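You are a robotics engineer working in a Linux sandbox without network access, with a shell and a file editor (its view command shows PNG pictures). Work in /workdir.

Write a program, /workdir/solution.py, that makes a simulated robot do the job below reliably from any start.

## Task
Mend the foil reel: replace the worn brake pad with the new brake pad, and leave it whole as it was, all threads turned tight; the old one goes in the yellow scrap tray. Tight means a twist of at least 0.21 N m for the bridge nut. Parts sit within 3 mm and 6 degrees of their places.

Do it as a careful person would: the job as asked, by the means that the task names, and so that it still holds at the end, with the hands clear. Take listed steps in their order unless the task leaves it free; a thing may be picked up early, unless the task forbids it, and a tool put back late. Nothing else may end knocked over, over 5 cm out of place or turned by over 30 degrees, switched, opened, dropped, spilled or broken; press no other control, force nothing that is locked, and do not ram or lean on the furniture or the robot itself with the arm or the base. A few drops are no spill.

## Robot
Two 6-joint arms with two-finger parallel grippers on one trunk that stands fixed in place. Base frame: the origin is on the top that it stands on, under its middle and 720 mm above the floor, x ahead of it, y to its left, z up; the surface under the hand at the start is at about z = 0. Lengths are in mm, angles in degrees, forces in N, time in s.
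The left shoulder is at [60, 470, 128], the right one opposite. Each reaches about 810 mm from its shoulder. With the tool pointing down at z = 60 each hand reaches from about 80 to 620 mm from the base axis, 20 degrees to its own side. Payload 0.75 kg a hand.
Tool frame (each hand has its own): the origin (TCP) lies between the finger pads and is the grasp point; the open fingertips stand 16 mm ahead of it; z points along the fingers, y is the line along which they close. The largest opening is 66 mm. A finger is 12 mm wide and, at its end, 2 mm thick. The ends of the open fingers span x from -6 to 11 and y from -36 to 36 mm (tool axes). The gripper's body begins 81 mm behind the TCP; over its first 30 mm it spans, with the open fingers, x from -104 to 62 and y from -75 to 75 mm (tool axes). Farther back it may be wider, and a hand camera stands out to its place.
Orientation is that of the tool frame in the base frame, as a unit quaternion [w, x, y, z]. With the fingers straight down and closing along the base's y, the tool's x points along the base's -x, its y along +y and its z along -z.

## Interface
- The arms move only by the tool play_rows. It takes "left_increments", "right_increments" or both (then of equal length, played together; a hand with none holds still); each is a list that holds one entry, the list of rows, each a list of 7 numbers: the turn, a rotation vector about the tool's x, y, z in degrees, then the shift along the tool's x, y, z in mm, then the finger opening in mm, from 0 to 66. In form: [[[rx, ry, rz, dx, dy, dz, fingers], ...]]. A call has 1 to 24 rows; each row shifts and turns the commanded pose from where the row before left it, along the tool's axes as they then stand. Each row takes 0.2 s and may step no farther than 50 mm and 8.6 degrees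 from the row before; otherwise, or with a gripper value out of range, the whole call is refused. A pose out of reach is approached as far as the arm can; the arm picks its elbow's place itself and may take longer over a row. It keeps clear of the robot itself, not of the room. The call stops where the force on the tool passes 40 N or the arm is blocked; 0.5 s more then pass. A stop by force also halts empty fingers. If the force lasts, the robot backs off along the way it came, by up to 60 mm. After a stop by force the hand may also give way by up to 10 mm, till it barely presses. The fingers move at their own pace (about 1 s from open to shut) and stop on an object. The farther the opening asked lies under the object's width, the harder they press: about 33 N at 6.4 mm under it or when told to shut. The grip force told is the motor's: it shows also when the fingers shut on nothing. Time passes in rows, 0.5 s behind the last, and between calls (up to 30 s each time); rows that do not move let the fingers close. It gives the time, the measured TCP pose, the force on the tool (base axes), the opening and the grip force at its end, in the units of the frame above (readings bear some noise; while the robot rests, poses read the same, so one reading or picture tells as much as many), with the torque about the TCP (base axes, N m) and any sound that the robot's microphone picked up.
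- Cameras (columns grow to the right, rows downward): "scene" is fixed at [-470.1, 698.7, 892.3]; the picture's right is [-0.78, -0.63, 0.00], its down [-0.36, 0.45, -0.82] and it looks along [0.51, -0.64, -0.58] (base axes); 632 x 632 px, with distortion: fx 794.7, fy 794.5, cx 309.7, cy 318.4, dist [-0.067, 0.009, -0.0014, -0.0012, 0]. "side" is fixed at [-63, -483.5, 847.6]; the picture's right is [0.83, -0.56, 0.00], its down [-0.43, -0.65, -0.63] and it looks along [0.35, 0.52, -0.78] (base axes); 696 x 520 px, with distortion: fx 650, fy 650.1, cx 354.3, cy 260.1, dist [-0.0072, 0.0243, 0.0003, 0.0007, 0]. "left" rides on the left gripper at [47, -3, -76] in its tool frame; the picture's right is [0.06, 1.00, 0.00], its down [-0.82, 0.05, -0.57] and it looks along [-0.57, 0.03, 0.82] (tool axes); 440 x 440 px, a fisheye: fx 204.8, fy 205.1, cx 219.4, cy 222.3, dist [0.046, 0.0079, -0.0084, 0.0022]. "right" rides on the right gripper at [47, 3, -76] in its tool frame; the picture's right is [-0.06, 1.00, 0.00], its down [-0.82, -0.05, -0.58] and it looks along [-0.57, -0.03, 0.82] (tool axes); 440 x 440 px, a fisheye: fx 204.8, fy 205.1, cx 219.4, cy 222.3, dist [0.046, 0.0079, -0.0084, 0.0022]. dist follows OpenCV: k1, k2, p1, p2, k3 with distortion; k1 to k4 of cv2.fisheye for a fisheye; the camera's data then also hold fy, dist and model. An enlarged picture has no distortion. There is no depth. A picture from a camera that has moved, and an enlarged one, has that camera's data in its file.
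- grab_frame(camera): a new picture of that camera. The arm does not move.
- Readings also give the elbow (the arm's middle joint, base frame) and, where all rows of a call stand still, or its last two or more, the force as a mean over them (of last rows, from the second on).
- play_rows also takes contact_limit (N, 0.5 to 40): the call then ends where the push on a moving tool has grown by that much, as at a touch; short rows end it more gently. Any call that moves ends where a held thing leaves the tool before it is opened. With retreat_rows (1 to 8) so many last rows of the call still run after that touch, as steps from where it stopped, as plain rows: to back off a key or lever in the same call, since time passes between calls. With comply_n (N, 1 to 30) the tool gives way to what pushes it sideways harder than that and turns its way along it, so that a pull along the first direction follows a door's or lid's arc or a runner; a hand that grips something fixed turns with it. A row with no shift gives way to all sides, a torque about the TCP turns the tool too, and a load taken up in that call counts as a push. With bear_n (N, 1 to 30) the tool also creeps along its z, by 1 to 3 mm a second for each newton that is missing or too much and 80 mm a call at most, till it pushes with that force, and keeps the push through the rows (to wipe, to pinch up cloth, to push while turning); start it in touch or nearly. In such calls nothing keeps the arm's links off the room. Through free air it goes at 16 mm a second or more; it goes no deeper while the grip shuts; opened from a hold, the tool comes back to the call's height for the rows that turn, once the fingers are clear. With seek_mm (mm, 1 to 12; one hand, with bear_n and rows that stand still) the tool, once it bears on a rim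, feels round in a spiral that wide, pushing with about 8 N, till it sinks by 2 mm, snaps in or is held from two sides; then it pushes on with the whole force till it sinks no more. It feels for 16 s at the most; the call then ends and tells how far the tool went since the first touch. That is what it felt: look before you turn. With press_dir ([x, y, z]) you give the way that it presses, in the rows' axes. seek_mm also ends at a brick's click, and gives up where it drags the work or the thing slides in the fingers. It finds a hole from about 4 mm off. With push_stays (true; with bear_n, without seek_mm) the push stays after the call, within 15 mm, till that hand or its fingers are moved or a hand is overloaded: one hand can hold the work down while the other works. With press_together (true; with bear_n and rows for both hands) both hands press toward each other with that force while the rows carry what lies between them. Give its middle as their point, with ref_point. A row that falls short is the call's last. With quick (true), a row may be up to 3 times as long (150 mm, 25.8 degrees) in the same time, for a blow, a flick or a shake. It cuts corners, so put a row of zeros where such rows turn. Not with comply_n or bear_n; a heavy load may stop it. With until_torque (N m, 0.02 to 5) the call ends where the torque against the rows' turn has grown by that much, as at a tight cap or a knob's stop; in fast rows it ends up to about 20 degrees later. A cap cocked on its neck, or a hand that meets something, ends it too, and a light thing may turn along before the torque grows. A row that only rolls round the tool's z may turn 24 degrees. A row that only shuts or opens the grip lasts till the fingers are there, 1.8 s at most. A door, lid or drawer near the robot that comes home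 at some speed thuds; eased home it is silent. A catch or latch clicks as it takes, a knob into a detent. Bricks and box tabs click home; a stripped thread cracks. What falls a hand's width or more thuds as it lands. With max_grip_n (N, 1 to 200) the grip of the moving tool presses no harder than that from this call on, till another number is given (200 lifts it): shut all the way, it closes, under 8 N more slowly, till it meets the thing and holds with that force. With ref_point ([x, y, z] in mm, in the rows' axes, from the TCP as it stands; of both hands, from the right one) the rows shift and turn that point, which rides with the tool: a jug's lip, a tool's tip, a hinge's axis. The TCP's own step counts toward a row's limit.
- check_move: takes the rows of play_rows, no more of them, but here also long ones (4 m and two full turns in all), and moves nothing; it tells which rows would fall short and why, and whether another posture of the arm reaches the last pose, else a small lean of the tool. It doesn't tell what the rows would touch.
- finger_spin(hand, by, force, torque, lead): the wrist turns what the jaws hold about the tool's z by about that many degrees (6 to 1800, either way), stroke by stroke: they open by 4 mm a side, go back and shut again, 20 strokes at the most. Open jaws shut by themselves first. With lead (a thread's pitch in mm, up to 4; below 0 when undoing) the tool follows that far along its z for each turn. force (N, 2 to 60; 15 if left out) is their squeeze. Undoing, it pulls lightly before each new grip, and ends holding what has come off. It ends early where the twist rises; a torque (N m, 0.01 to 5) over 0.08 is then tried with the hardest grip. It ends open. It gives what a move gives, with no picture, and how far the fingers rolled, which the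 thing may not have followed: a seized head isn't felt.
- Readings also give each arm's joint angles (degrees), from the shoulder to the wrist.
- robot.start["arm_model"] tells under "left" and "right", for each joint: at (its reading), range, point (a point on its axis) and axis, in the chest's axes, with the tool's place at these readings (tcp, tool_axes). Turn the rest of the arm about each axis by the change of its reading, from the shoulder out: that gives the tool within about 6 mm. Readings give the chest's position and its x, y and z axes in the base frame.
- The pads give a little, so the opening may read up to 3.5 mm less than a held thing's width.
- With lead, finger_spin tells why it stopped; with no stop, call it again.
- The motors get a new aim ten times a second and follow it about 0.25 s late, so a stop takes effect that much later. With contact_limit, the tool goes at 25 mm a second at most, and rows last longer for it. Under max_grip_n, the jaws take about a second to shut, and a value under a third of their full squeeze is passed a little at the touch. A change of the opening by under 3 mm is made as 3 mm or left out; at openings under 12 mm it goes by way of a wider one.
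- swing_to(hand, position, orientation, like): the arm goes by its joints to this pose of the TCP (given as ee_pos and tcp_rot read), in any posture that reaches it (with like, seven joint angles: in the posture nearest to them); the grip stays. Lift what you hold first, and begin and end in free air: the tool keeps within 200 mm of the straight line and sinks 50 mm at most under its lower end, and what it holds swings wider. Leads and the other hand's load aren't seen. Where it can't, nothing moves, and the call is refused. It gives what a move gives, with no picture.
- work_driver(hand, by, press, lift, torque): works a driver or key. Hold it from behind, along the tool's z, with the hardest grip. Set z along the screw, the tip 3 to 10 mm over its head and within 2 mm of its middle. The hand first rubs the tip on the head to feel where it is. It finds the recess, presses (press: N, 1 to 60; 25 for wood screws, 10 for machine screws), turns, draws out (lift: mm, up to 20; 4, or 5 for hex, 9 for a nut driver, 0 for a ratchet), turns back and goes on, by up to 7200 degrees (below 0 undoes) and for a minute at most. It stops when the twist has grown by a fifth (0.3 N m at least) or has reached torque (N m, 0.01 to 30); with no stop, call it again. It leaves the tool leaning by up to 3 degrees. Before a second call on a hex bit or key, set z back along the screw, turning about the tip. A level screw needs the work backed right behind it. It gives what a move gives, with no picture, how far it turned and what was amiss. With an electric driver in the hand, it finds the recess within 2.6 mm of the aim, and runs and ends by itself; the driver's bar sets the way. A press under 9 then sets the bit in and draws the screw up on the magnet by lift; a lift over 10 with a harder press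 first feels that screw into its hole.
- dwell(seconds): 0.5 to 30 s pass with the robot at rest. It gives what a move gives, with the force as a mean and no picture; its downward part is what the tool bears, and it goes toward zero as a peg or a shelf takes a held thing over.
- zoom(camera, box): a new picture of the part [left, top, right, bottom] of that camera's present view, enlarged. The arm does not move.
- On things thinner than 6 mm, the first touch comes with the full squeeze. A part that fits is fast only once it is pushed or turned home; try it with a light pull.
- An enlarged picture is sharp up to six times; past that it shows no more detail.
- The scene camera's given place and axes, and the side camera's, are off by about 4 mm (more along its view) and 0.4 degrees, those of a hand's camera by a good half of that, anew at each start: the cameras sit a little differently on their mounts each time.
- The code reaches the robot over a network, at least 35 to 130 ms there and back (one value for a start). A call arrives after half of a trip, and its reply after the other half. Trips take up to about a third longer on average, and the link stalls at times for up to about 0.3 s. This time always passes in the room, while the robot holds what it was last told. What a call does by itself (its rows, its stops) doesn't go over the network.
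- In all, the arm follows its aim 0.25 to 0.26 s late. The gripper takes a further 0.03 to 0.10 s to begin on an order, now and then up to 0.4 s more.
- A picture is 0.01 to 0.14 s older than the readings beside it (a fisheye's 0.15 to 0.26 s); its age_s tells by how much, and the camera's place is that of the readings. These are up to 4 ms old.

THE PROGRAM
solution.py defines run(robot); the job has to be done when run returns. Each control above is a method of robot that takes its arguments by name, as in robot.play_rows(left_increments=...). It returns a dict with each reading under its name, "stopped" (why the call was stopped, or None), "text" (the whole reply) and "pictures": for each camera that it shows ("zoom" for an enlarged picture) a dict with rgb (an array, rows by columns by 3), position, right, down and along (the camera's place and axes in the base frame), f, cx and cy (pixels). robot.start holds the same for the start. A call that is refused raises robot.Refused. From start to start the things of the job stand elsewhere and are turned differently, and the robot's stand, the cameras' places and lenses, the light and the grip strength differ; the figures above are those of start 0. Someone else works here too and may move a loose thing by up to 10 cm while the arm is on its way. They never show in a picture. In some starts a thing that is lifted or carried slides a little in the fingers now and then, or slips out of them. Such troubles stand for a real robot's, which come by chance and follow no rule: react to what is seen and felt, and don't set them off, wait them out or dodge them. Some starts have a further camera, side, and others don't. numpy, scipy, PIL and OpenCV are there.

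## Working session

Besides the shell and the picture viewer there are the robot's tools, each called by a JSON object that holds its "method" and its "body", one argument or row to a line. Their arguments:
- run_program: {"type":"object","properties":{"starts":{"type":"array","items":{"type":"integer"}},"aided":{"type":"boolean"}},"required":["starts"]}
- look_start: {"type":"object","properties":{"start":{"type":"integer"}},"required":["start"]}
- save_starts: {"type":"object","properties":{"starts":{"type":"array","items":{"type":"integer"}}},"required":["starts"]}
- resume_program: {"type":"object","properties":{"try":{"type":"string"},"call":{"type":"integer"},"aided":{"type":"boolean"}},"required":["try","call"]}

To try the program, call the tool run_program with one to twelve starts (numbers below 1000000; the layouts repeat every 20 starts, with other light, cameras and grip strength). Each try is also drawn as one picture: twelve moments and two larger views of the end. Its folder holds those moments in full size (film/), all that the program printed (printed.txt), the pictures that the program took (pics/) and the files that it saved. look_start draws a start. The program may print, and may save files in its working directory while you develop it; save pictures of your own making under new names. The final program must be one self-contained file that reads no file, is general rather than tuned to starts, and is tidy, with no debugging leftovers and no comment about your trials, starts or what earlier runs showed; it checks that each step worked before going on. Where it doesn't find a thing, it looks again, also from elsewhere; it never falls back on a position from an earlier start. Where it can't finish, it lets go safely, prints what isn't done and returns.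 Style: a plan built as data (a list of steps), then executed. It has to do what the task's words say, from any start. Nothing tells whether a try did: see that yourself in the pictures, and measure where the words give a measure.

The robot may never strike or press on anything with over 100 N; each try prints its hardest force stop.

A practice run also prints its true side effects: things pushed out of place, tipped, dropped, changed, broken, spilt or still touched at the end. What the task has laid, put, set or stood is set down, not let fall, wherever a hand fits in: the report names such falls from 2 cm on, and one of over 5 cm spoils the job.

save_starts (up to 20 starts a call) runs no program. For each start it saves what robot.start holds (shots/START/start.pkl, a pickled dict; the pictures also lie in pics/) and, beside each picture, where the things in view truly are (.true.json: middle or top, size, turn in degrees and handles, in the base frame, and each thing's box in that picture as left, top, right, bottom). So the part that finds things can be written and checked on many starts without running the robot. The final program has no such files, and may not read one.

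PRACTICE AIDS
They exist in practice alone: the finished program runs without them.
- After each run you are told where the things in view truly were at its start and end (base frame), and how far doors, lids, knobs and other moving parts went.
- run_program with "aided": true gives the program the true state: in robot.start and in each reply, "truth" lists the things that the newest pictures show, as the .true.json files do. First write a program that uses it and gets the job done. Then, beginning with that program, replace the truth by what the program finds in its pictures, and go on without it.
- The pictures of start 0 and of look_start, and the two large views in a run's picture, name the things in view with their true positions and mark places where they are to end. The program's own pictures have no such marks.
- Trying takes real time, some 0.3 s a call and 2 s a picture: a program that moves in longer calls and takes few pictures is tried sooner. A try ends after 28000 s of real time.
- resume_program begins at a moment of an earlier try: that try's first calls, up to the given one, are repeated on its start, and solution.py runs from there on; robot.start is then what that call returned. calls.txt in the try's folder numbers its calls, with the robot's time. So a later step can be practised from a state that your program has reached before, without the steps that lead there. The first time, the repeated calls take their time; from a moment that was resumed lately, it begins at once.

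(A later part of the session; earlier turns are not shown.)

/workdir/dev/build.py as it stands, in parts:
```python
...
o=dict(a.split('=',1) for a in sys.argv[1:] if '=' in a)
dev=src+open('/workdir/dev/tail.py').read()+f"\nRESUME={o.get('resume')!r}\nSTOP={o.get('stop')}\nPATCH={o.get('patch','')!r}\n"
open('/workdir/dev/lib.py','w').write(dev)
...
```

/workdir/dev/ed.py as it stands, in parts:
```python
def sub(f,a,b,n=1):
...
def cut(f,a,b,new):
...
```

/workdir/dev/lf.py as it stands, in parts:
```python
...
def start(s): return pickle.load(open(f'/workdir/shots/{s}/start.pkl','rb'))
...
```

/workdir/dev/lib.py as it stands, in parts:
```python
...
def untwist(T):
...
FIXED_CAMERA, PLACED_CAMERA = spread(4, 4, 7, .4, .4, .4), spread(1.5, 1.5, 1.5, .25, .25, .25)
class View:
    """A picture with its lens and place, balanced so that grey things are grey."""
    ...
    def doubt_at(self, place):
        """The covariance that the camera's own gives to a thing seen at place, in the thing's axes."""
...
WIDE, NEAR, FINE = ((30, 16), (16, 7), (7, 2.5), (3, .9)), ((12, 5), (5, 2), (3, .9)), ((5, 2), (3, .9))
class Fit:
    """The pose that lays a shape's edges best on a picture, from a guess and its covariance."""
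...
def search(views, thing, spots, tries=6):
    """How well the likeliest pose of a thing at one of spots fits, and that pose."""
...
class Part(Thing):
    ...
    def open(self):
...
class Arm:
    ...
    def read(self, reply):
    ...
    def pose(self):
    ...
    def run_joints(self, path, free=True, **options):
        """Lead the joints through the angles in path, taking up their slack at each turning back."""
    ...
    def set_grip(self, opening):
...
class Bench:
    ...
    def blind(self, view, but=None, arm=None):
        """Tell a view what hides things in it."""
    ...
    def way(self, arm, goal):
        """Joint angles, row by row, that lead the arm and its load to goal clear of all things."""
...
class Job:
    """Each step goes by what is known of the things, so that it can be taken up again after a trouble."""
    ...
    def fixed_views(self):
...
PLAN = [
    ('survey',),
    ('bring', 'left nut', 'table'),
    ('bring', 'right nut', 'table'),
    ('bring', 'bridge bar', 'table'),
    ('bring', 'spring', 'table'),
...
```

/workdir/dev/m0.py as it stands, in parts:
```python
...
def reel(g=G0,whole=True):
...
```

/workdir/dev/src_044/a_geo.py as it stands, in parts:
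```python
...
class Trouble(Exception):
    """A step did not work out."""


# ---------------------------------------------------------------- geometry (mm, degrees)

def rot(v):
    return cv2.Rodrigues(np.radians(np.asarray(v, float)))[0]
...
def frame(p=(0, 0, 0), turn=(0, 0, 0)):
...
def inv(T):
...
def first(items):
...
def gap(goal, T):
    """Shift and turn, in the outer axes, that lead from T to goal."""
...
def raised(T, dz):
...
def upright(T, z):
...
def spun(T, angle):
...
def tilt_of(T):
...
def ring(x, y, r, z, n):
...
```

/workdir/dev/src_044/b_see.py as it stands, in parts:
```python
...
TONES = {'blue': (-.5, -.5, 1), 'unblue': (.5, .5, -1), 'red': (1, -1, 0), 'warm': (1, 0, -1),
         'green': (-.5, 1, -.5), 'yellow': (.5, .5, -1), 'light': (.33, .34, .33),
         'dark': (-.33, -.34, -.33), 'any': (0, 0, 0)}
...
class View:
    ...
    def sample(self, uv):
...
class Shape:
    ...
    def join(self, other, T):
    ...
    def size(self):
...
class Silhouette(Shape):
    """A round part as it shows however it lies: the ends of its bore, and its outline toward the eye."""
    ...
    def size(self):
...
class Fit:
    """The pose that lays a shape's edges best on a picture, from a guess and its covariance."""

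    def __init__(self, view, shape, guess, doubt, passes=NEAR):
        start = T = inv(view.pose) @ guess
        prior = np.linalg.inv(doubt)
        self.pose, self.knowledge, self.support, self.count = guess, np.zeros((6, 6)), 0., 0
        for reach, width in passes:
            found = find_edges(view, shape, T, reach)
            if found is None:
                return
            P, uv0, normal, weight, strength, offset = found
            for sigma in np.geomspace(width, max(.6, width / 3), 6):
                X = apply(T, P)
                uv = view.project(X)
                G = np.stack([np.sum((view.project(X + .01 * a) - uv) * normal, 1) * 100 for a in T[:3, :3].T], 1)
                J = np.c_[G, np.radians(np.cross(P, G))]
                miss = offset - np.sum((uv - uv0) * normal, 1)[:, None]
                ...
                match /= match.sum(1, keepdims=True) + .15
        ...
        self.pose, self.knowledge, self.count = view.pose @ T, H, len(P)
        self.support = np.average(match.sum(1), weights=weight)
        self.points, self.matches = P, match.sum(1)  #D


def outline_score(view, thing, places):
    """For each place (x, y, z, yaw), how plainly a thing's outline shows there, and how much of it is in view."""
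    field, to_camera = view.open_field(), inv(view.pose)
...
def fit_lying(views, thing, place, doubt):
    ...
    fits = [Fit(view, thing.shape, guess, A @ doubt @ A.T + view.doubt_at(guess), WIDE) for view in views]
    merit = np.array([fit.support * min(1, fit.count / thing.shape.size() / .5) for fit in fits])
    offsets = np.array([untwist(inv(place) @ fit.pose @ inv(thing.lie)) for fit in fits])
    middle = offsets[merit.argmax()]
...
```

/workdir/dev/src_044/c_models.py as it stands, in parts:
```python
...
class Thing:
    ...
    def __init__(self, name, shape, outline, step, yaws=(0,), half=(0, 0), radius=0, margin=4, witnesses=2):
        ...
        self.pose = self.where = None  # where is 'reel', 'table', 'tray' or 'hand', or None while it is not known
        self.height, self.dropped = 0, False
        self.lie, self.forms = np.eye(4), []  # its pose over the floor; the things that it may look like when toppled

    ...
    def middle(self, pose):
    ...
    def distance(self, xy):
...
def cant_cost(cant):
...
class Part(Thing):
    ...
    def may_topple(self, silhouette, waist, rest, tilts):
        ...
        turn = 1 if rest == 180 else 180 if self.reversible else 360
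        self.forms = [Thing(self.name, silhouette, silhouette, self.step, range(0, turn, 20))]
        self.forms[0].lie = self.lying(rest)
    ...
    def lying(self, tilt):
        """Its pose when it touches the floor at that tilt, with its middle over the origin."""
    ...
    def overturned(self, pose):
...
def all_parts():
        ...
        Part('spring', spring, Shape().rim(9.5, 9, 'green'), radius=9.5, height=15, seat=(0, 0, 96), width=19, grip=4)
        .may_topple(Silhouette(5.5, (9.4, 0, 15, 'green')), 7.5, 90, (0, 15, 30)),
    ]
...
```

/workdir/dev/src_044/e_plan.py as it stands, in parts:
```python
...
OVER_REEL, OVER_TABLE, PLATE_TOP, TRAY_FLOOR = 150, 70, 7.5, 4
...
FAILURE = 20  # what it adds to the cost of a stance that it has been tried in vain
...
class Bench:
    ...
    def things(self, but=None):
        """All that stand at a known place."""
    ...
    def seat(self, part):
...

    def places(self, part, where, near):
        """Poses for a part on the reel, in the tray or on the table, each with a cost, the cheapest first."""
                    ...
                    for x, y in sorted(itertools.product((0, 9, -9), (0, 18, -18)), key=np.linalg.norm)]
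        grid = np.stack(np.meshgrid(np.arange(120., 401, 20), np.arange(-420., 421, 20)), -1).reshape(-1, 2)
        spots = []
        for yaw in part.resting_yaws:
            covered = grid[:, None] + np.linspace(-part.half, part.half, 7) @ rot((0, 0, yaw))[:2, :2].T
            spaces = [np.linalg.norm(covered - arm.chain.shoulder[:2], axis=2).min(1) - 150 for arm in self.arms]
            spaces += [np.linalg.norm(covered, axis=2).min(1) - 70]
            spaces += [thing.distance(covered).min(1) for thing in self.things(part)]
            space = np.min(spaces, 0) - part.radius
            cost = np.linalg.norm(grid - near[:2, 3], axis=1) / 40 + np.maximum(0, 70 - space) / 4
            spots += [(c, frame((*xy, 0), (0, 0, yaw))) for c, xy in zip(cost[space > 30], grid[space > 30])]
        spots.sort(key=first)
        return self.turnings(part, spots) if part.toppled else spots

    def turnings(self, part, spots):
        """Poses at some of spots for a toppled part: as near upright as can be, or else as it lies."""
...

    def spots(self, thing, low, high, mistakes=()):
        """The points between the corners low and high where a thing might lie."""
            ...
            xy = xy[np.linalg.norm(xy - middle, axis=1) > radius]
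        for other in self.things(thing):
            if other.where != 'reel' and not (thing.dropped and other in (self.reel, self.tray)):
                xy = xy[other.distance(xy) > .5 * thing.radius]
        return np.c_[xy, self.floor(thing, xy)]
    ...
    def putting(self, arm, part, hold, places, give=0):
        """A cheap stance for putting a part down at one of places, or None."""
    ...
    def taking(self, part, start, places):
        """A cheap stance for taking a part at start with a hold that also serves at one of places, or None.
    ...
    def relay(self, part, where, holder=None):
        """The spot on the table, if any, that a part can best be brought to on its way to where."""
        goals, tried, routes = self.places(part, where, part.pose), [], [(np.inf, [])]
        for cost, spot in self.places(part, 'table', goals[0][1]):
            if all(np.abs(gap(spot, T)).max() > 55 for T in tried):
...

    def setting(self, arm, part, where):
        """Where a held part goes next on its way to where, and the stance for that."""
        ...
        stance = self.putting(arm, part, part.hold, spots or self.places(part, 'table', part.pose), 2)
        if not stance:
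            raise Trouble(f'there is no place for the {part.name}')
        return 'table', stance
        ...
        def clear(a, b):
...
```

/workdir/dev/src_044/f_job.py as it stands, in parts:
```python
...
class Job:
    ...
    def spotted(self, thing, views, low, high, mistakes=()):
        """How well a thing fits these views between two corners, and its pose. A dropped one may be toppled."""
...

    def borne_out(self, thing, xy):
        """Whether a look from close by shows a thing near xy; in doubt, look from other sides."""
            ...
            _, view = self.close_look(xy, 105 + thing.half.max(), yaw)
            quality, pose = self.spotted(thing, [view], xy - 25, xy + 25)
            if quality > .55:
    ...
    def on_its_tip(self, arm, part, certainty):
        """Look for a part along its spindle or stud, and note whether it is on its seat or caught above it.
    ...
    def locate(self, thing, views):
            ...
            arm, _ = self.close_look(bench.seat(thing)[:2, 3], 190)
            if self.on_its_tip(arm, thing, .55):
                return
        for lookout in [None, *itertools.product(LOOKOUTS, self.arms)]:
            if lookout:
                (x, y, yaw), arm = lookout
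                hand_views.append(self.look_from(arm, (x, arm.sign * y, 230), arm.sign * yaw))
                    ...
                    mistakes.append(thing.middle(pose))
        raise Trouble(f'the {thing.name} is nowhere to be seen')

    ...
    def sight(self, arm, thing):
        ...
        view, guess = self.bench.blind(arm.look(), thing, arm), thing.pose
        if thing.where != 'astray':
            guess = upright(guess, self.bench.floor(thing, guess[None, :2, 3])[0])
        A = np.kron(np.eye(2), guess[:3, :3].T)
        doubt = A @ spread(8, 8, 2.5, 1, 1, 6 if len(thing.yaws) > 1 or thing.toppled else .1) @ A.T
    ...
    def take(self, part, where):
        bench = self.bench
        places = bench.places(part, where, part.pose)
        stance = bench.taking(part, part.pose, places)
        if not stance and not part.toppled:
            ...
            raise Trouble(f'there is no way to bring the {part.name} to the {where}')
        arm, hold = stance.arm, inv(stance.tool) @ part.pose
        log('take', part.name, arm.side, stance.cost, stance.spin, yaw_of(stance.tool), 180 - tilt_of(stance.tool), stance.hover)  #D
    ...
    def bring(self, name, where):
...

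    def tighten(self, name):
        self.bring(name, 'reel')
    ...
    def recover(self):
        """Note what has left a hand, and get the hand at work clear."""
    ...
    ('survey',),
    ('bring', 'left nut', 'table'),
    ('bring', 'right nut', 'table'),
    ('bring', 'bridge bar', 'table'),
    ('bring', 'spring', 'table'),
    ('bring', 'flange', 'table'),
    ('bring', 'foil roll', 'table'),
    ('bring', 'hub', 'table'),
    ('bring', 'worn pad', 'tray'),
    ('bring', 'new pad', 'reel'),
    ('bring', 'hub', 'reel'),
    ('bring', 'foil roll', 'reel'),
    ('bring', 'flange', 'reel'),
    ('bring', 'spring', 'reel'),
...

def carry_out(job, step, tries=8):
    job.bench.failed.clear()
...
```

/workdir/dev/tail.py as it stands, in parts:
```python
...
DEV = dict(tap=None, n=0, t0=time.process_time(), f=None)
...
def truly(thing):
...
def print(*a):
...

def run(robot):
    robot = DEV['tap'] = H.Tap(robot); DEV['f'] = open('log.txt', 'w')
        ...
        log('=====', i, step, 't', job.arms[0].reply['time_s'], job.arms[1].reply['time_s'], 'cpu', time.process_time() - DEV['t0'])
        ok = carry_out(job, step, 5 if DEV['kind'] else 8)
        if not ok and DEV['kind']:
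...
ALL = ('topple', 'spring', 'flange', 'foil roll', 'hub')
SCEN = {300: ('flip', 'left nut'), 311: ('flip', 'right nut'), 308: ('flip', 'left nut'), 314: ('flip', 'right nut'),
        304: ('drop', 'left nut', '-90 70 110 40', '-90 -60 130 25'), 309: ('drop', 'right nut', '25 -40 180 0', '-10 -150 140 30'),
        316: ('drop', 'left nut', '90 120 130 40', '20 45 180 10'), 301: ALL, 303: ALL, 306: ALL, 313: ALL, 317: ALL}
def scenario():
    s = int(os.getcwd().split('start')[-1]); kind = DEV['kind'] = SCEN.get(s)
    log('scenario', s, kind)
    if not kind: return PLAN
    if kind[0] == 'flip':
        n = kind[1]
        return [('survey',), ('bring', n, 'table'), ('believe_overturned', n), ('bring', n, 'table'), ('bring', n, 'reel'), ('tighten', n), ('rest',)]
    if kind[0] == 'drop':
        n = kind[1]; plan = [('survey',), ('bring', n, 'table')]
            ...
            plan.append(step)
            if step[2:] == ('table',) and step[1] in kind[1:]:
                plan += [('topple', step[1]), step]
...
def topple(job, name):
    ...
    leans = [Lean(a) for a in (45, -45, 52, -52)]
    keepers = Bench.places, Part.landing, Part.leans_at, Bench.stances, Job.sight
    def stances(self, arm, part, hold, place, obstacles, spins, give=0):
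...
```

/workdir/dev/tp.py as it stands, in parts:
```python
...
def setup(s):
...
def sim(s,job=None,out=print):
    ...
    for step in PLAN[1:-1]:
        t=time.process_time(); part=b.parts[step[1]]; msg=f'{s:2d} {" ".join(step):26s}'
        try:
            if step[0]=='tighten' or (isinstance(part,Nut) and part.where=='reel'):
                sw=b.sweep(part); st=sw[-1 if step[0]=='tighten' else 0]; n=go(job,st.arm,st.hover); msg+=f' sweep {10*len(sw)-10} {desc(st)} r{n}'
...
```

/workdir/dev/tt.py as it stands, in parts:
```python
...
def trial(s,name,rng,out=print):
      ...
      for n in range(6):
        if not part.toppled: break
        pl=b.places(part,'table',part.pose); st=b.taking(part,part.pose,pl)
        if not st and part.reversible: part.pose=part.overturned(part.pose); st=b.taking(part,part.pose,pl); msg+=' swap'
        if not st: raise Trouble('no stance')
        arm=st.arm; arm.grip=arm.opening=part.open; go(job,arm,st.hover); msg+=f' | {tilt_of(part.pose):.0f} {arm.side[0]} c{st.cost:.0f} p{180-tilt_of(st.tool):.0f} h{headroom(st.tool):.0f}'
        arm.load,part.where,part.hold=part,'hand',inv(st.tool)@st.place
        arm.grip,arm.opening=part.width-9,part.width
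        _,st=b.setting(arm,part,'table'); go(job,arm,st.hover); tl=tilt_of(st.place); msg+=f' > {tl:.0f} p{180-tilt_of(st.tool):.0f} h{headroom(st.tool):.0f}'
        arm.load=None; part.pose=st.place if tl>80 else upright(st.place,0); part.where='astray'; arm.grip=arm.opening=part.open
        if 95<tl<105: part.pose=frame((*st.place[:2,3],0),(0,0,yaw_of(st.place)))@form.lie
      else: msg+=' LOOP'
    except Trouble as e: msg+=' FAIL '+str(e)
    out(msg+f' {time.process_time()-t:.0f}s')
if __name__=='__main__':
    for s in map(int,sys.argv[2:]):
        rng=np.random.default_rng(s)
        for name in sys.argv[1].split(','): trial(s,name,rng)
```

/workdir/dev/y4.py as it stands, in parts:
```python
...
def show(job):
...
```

```bash
cd /workdir/dev; python - <<'E'
from ed import *
sub('a_geo.py','''    """A step did not work out."""
''','''    """A step did not work out."""


class Impasse(Trouble):
    """A thing can't be seen or reached as matters stand."""
''')
# --- seeing
sub('b_see.py','''    """The pose that lays a shape's edges best on a picture, from a guess and its covariance."""
''','''    """The pose that lays a shape's edges best on a picture, from a guess and its covariance. support is the share of
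    the edges that show. likeness also asks that they show on every side, and that the blue plate is not within them."""
''')
sub('b_see.py',"self.pose, self.knowledge, self.support, self.count = guess, np.zeros((6, 6)), 0., 0",
 "self.pose, self.knowledge, self.support, self.likeness, self.count = guess, np.zeros((6, 6)), 0., 0., 0")
sub('b_see.py',"""        self.support = np.average(match.sum(1), weights=weight)
""","""        self.support = np.average(match.sum(1), weights=weight)
        sides = np.maximum(0, normal @ ring(0, 0, 1, 0, 12)[:, :2].T) ** 4 * weight[:, None]
        weakest = ((match.sum(1) @ sides + .2) / (sides.sum(0) + .3)).min()
        within = view.sample(uv[None] + 2.5 * normal)[0]
        self.likeness = (self.support + weakest) / 2 * np.mean(within @ TONES['blue'] < .15 * within.mean(1) + 3)
""")
sub('b_see.py',"""    merit = np.array([fit.support * min(1, fit.count / thing.shape.size() / .5) for fit in fits])
""","""    merit = np.array([fit.likeness if thing.loose else fit.support for fit in fits])
    merit *= [min(1, fit.count / thing.shape.size() / .5) for fit in fits]
""")
sub('c_models.py',"""        self.height, self.dropped = 0, False
""","""        self.height, self.loose, self.dropped = 0, radius > 0, False
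""")
sub('c_models.py',"self.step, range(0, turn, 20))]","self.step, range(0, turn, 20), radius=self.radius)]")
sub('c_models.py',"Silhouette(5.5, (9.4, 0, 15, 'green'))","Silhouette(5.5, (9.1, 0, 15, 'green'))")
# --- planning
cut('e_plan.py','''    def places(self, part, where, near):''','''        grid = np.stack(np.meshgrid(np.arange(120.''','''    def places(self, part, where):
        """Poses for a part on the reel, in the tray or on the table, each with a cost, the cheapest first.
        A toppled part is to get as near upright as can be."""
        if where == 'reel':
            return [(cant_cost(cant), self.seat(part) @ frame(turn=(0, cant, 0))) for cant in part.cants]
        if where == 'tray':
            return [(np.hypot(x, y) / 4, self.tray.pose @ frame((x, y, TRAY_FLOOR)))
                    for x, y in sorted(itertools.product((0, 9, -9), (0, 18, -18)), key=np.linalg.norm)]
        if part.toppled and part.pose[2, 3] < 60:
            return self.free_places(part, part.pose, [tilt for tilt in part.tilts if tilt < tilt_of(part.pose) - 30])
        return self.free_places(part, part.pose)

    def free_places(self, part, near, tilts=()):
        """Poses on the table where there is room for a part, as it lies or at one of tilts."""
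''')
cut('e_plan.py','''        return self.turnings(part, spots) if part.toppled else spots
''','''    def spots(self''','''        if not part.toppled:
            return spots
        apart = []
        for cost, spot in spots:
            if len(apart) < 7 and all(np.linalg.norm(gap(spot, T)) > 55 for _, T in apart):
                apart.append((cost, spot))
        lies = [(tilt / 2.5, part.lying(tilt)) for tilt in tilts] or [(0, part.lying(tilt_of(part.pose)))]
        return sorted(((cost + extra, spun(spot, yaw) @ lie) for extra, lie in lies
                       for cost, spot in apart for yaw in range(0, 360, 30)), key=first)

    def footings(self, thing):
        """The flat things that a part may come to lie on, with the heights of their tops."""
        flat = [(part, part.pose[2, 3] + part.height) for part in self.parts.values()
                if part.height <= 10 and part.where in ('table', 'tray') and part.radius > thing.radius]
        return [(under, z) for under, z in [(self.reel, PLATE_TOP), (self.tray, TRAY_FLOOR), *flat]
                if under.where and thing.loose]

    def floor(self, thing, xy):
        """The height at which a thing would lie at each of the points xy."""
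        return np.max([np.zeros(len(xy))] + [z * (under.distance(xy) <= 0) for under, z in self.footings(thing)], 0)

''')
sub('e_plan.py',"""        for other in self.things(thing):
            if other.where != 'reel' and not (thing.dropped and other in (self.reel, self.tray)):
""","""        for other in self.things(thing):
            if other.where != 'reel' and not (thing.dropped and other in dict(self.footings(thing))):
""")
sub('e_plan.py',"self.places(part, where, part.pose), [], [(np.inf, [])]","self.places(part, where), [], [(np.inf, [])]")
sub('e_plan.py',"for cost, spot in self.places(part, 'table', goals[0][1]):","for cost, spot in self.free_places(part, goals[0][1]):")
cut('e_plan.py','''        spots = []
        if where != 'table':''','''        if not stance:
            raise Trouble(f'there is no place''','''        spots = []
        if where != 'table' or part.toppled:
            stance = self.putting(arm, part, part.hold, self.places(part, where), 2)
            if stance and (part.toppled or stance.cost < 2 * FAILURE):
                return where, stance
            spots = self.relay(part, where, arm)
        elif isinstance(part, Bar):  # it needs a spot from which it gets back
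            spots = self.relay(part, 'reel', arm)
        stance = self.putting(arm, part, part.hold, spots or self.free_places(part, part.pose), 2)
''')
cut('f_job.py','''        places = bench.places(part, where, part.pose)
''','''        arm, hold = stance.arm, inv(stance.tool) @ part.pose''','''        stance = bench.fetching(part, where)
        if not stance and part.toppled and part.reversible:
            part.pose = part.overturned(part.pose)
            stance = bench.fetching(part, where)
        if not stance:
            raise Impasse(f'there is no way to bring the {part.name} to the {where}')
''')
sub('e_plan.py','''    def setting(self, arm''','''    def fetching(self, part, where):
        """The stance for taking a part on its way to where, or None."""
        return (self.taking(part, part.pose, self.places(part, where))
                or self.taking(part, part.pose, self.relay(part, where)))

    def setting(self, arm''')
# --- job
sub('f_job.py','''    def borne_out(self, thing, xy):''','''    def borne_out(self, thing, xy, within=25):''')
sub('f_job.py',"self.spotted(thing, [view], xy - 25, xy + 25)","self.spotted(thing, [view], xy - within, xy + within)")
sub('f_job.py','''            if self.on_its_tip(arm, thing, .55):
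                return
''','''            if self.on_its_tip(arm, thing, .55):
                return
        if thing.dropped and self.borne_out(thing, thing.middle(thing.pose), 50):
            return
''')
sub('f_job.py',"raise Trouble(f'the {thing.name} is nowhere to be seen')","raise Impasse(f'the {thing.name} is nowhere to be seen')")
sub('f_job.py','''        if thing.where != 'astray':
            guess = upright(guess, self.bench.floor(thing, guess[None, :2, 3])[0])
''','''        floor = self.bench.floor(thing, thing.middle(guess)[None])[0]
        if thing.where != 'astray':
            guess = upright(guess, floor)
        elif thing.toppled and guess[2, 3] < 60:
            guess = raised(guess, floor + thing.lying(tilt_of(guess))[2, 3] - guess[2, 3])
''')
sub('f_job.py','''    def tighten(self, name):''','''    def take_off(self, name):
        """If a small part falls where it can't be seen or reached, it may lie there till the reel is bare."""
        try:
            self.bring(name, 'table')
        except Impasse as impasse:
            if not self.bench.parts[name].dropped:
                raise
            print(f'{impasse}; it has to wait')

    def tighten(self, name):''')
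sub('f_job.py',"""    ('bring', 'left nut', 'table'),
    ('bring', 'right nut', 'table'),
    ('bring', 'bridge bar', 'table'),
    ('bring', 'spring', 'table'),
""","""    ('take_off', 'left nut'),
    ('take_off', 'right nut'),
    ('bring', 'bridge bar', 'table'),
    ('take_off', 'spring'),
""")
sub('f_job.py',"""    ('bring', 'worn pad', 'tray'),
""","""    ('bring', 'worn pad', 'tray'),
    ('bring', 'left nut', 'table'),
    ('bring', 'right nut', 'table'),
    ('bring', 'spring', 'table'),
""")
cut('f_job.py','''def carry_out(''','''def run(''','''def carry_out(job, step, patience=8):
    """Try a step till it works; tells whether it did. An impasse uses up more patience than other troubles."""
    job.bench.failed.clear()
    troubles = 0
    while troubles < patience:
        try:
            if troubles:
                job.recover()
            getattr(job, step[0])(*step[1:])
            return True
        except (Trouble, job.robot.Refused) as trouble:
            print(f'{" ".join(step)}: {trouble}')
            troubles += 4 if isinstance(trouble, Impasse) else 1
    return False


''')
E
grep -n "places(" src/*.py tp.py tt.py tail.py tu.py tv.py; sed -n '/def free_places/,/def footings/p' src/e_plan.py
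```

```text
src/e_plan.py:92:    def places(self, part, where):
src/e_plan.py:101:            return self.free_places(part, part.pose, [tilt for tilt in part.tilts if tilt < tilt_of(part.pose) - 30])
src/e_plan.py:102:        return self.free_places(part, part.pose)
src/e_plan.py:104:    def free_places(self, part, near, tilts=()):
src/e_plan.py:210:        goals, tried, routes = self.places(part, where), [], [(np.inf, [])]
src/e_plan.py:211:        for cost, spot in self.free_places(part, goals[0][1]):
src/e_plan.py:226:        return (self.taking(part, part.pose, self.places(part, where))
src/e_plan.py:233:            stance = self.putting(arm, part, part.hold, self.places(part, where), 2)
src/e_plan.py:239:        stance = self.putting(arm, part, part.hold, spots or self.free_places(part, part.pose), 2)
tp.py:31:                    st=b.taking(part,part.pose,b.places(part,goal,part.pose)) or b.taking(part,part.pose,b.relay(part,goal))
tt.py:19:        pl=b.places(part,'table',part.pose); st=b.taking(part,part.pose,pl)
tail.py:146:    for c, T in b.places(p, 'table', p.pose):
tu.py:10:            st=b.taking(part,part.pose,b.places(part,w,part.pose)); 
tv.py:17:            pl=b.places(part,'table',part.pose); st=b.taking(part,part.pose,pl)
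    def free_places(self, part, near, tilts=()):
        """Poses on the table where there is room for a part, as it lies or at one of tilts."""
        grid = np.stack(np.meshgrid(np.arange(120., 401, 20), np.arange(-420., 421, 20)), -1).reshape(-1, 2)
        spots = []
        for yaw in part.resting_yaws:
            covered = grid[:, None] + np.linspace(-part.half, part.half, 7) @ rot((0, 0, yaw))[:2, :2].T
            spaces = [np.linalg.norm(covered - arm.chain.shoulder[:2], axis=2).min(1) - 150 for arm in self.arms]
            spaces += [np.linalg.norm(covered, axis=2).min(1) - 70]
            spaces += [thing.distance(covered).min(1) for thing in self.things(part)]
            space = np.min(spaces, 0) - part.radius
            cost = np.linalg.norm(grid - near[:2, 3], axis=1) / 40 + np.maximum(0, 70 - space) / 4
            spots += [(c, frame((*xy, 0), (0, 0, yaw))) for c, xy in zip(cost[space > 30], grid[space > 30])]
        spots.sort(key=first)
        if not part.toppled:
            return spots
        apart = []
        for cost, spot in spots:
            if len(apart) < 7 and all(np.linalg.norm(gap(spot, T)) > 55 for _, T in apart):
                apart.append((cost, spot))
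        lies = [(tilt / 2.5, part.lying(tilt)) for tilt in tilts] or [(0, part.lying(tilt_of(part.pose)))]
        return sorted(((cost + extra, spun(spot, yaw) @ lie) for extra, lie in lies
                       for cost, spot in apart for yaw in range(0, 360, 30)), key=first)

    def footings(self, thing):
```

```bash
cd /workdir/dev; python - <<'E'
import re
def r(f,a,b):
    s=open(f).read(); assert a in s,(f,a); open(f,'w').write(s.replace(a,b))
r('tp.py',"b.taking(part,part.pose,b.places(part,goal,part.pose)) or b.taking(part,part.pose,b.relay(part,goal))","b.fetching(part,goal)")
for f in ('tt.py','tv.py'):
    r(f,"pl=b.places(part,'table',part.pose); st=b.taking(part,part.pose,pl)","st=b.fetching(part,'table')")
    r(f,"st=b.taking(part,part.pose,pl)","st=b.fetching(part,'table')")
r('tu.py',"b.places(part,w,part.pose)","b.places(part,w)")
r('tail.py',"b.places(p, 'table', p.pose)","b.free_places(p, p.pose)")
r('tail.py',"Bench.places","Bench.free_places")
r('tail.py',"if step[2:] == ('table',) and step[1] in kind[1:]:","if (step[2:] == ('table',) or step[0] == 'take_off') and step[1] in kind[1:]:")
r('tp.py',"        t=time.process_time(); part=","        step=('bring',step[1],'table') if step[0]=='take_off' else step\n        t=time.process_time(); part=")
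r('tp.py',"if step[0]=='tighten' or (isinstance(part,Nut) and part.where=='reel'):","if step[0]=='tighten' or (isinstance(part,Nut) and part.where=='reel' and step[2]!='reel'):")
E
cat > o8.py <<'E'
# new pad in the fixed views of the saved starts: old and new merit
from tp import *
import os
for s in sorted(int(x) for x in os.listdir('/workdir/shots') if x.isdigit())[int(sys.argv[1])::2]:
    job=setup(s); b=job.bench; p=b.parts['new pad']; T0=p.pose; p.where=None
    views=[View(job.robot.start['pictures'][n]) for n in job.cameras]
    for v in views:
        fit=Fit(v,b.reel.shape,b.reel.pose,v.doubt_at(b.reel.pose),WIDE); v.pose=b.reel.pose@inv(fit.pose)@v.pose; v.doubt=PLACED_CAMERA
    out=[]
    for loose in (False,True):
        sp=b.spots(p,(0,-460),(600,460)); p.loose=loose
        q,T=search([b.blind(v,p) for v in views],p,sp); p.loose=True; out.append(f'{q:.2f} {np.linalg.norm(T[:2,3]-T0[:2,3]):.0f}')
    sys.stdout.write(f'{s} {len(views)} {out}\n'); sys.stdout.flush()
E
cd ..; python dev/build.py lib; cd dev; (timeout 500 python o8.py 0 & timeout 500 python o8.py 1; wait) | sort -n | paste - - -
```

```text
0 2 ['0.80 2', '0.76 2']	1 2 ['0.78 2', '0.73 2']	2 2 ['0.77 2', '0.71 2']
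3 2 ['0.54 4', '0.45 4']	4 2 ['0.85 5', '0.84 5']	5 2 ['0.84 1', '0.83 1']
6 2 ['0.85 6', '0.83 6']	7 2 ['0.57 0', '0.55 0']	8 2 ['0.74 4', '0.66 4']
9 2 ['0.84 4', '0.84 4']	10 2 ['0.81 5', '0.76 6']	11 2 ['0.77 3', '0.70 3']
12 2 ['0.83 2', '0.81 3']	13 2 ['0.84 2', '0.83 2']	14 2 ['0.56 2', '0.51 2']
15 2 ['0.84 2', '0.82 2']	16 2 ['0.84 3', '0.83 3']	17 2 ['0.84 1', '0.82 1']
18 2 ['0.61 0', '0.58 0']	19 2 ['0.82 2', '0.79 2']	
```

```bash
cd /workdir/dev; (timeout 550 python tt.py "spring,left nut" 0 1 3 6 8 9 11 & timeout 550 python tt.py "spring,right nut" 7 10 12 13 14 17 19; wait) | cut -c1-220
```

```text
 7 spring    [210. 226.   0.] d68       | 90 l c24 p14 h87 > 30 p46 h31 3s
 7 right nut [204. 115.   8.] d0        swap FAIL no stance 20s
10 spring    [249.  78.   0.] d28       | 90 l c18 p40 h24 > 0 p50 h21 3s
10 right nut [147. 129.   0.] d71       | 90 l c22 p14 h91 > 25 p51 h23 2s
12 spring    [419. 106.   8.] d0        swap FAIL no stance 15s
12 right nut stud                       | 180 r c8 p0 h213 > 180 p0 h91 | 180 r c51 p26 h60 > 100 p54 h23 | 90 r c15 p14 h91 > 25 p51 h23 16s
13 spring    [ 96. 214.   0.] d66       | 90 l c36 p26 h60 > 30 p35 h38 2s
13 right nut [231. 205.   0.] d47       | 90 l c21 p14 h91 > 25 p51 h23 5s
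14 spring    [ 207. -142.    0.] d34    | 90 r c16 p0 h90 > 90 p0 h90 | 90 r c16 p40 h24 > 0 p50 h21 109s
14 right nut [228. 143.   0.] d35       | 90 l c42 p33 h54 > 25 p38 h30 4s
17 spring    [240.  72.   0.] d17       | 90 l c26 p40 h24 > 0 p50 h21 1s
17 right nut [225. 102.   0.] d44       | 90 l c20 p14 h91 > 25 p51 h23 4s
19 spring    [52. 86.  0.] d28          swap FAIL no stance 12s
19 right nut stud                       | 180 r c16 p14 h210 > 180 p14 h88 | 180 r c56 p26 h60 > 100 p54 h23 | 90 r c21 p0 h94 > 45 p45 h15 7s
 0 spring    [172. 102.   0.] d73       | 90 l c22 p26 h60 > 15 p49 h24 4s
 0 left nut  stud                       | 180 l c5 p0 h213 > 180 p0 h91 | 180 l c51 p26 h60 > 100 p54 h23 | 90 l c18 p14 h91 > 25 p51 h23 12s
 1 spring    [93. 73.  0.] d37          swap FAIL no stance 13s
 1 left nut  stud                       | 180 l c8 p0 h213 > 180 p0 h91 | 180 l c51 p26 h60 > 100 p54 h23 | 90 l c19 p14 h91 > 25 p51 h22 9s
 3 spring    [358. 190.   0.] d43       | 90 l c22 p26 h60 > 15 p49 h25 3s
 3 left nut  [ 274. -113.    0.] d55    | 90 r c24 p40 h29 > 0 p50 h20 3s
 6 spring    [110. -40.   0.] d70       | 90 l c35 p30 h54 > 90 p0 h90 | 90 l c18 p40 h24 > 0 p50 h21 106s
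 6 left nut  stud                       | 180 l c10 p0 h213 > 180 p0 h91 | 180 l c51 p26 h60 > 100 p54 h23 | 90 l c22 p0 h94 > 45 p45 h15 12s
 8 spring    [279.  60.   0.] d49       | 90 l c5 p0 h90 > 90 p0 h90 | 90 l c16 p40 h24 > 0 p50 h21 122s
 8 left nut  stud                       | 180 l c11 p0 h213 > 180 p0 h91 | 180 l c51 p26 h60 > 100 p54 h23 | 90 l c16 p14 h91 > 25 p51 h22 12s
 9 spring    [119. -40.   0.] d61       swap | 90 r c29 p33 h42 > 15 p42 h36 9s
 9 left nut  [167. 155.   0.] d49       | 90 l c22 p0 h94 > 45 p45 h35 1s
11 spring    [347. -83.   0.] d72       | 90 r c22 p26 h60 > 15 p49 h25 3s
11 left nut  [176. -83.   0.] d25       swap FAIL no stance 14s
```

```bash
cd /workdir; python - <<'E'
p='/workdir/dev/tail.py'; s=open(p).read()
s=s.replace("""    if not kind: return PLAN
""","""    if not kind: return PLAN
    if kind[0] == 'slips':
        SLIPS.update({(n, ph): k for n, ph, k in kind[1:]}); DEV['kind'] = None
        return PLAN
""")
i=s.index("SCEN = {300"); j=s.index("def scenario")
s=s[:i]+"""L, R, B, S, F, O, U, W, N = 'left nut', 'right nut', 'bridge bar', 'spring', 'flange', 'foil roll', 'hub', 'worn pad', 'new pad'
SCEN = {
 320: ('slips', (L, 'off', 1), (B, 'off', 2), (S, 'on', 0), (R, 'on', .5)),
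 321: ('slips', (R, 'off', 2), (S, 'off', 1), (F, 'off', 2), (B, 'on', .5), (L, 'on', 0)),
 323: ('slips', (B, 'off', 0), (S, 'off', 2), (W, 'off', 2), (L, 'on', 1.), (R, 'on', 0)),
 326: ('slips', (L, 'off', 2), (R, 'off', 0), (O, 'off', 2), (N, 'on', .5), (B, 'on', .9)),
 327: ('slips', (B, 'off', 4), (U, 'off', 2), (F, 'on', .5), (S, 'on', .5), (L, 'on', .8)),
 329: ('slips', (R, 'off', 1), (S, 'off', 3), (U, 'on', .5), (O, 'on', 0), (B, 'on', 0)),
 330: ('slips', (L, 'off', 3), (B, 'off', 1), (F, 'off', 0), (O, 'on', .6), (R, 'on', .3)),
 331: ('slips', (L, 'off', 0), (S, 'off', 0), (O, 'off', 4), (W, 'off', .6), (F, 'on', 0)),
 333: ('slips', (R, 'off', 3), (B, 'off', 3), (U, 'off', 4), (S, 'on', 1.), (L, 'on', .4)),
 334: ('slips', (L, 'off', 4), (F, 'off', 4), (N, 'on', 0), (U, 'on', 0), (B, 'on', 1.)),
 336: ('slips', (B, 'off', .5), (S, 'off', 4), (N, 'on', .9), (F, 'on', .9), (R, 'on', 1.)),
 338: ('slips', (R, 'off', 4), (L, 'off', .5), (W, 'off', 0), (S, 'on', .8), (B, 'on', .7)),
}
SLIPS = {}
_hover = Job.hover
def hover(self, stance):
    arm = stance.arm; p = arm.load
    key = p and (p.name, 'off' if p.pose[2, 3] > 15 and not p.toppled else 'on' if DEV.get('back') else None)
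    if key not in SLIPS: return _hover(self, stance)
    k = SLIPS.pop(key); self.stance = None; self.bench.tried = stance.tool
    for other in self.arms:
        if other is not arm and other.away: other.run_joints(self.bench.way(other, other.home))
    path = self.bench.way(arm, stance.hover); n = k if isinstance(k, int) else int(k * len(path))
    if n: arm.run_joints(path[:n + 1])
    at = untwist(arm.pose @ p.hold)
    arm.set_grip(p.width + 3); arm.set_grip(max(p.width - 9, 12.5)); self.fixed_views()
    print('TEST slip', key, k, at[:3].round(), truly(p))
    raise Trouble('test slip')
Job.hover = hover
"""+s[j:]
s=s.replace("        ok = carry_out(job","        DEV['back'] = step[2:] == ('reel',)\n        ok = carry_out(job")
open(p,'w').write(s)
E
python dev/build.py; cp -r dev/src dev/src_045; cd dev; python -c "import lib"; (python tp.py 0 3 | grep -E "FAIL|total" & python tp.py 11 14 | grep -E "FAIL|total"; wait)
```

```text
11 total 13s
14 total 11s
0 total 13s
3 total 12s
```

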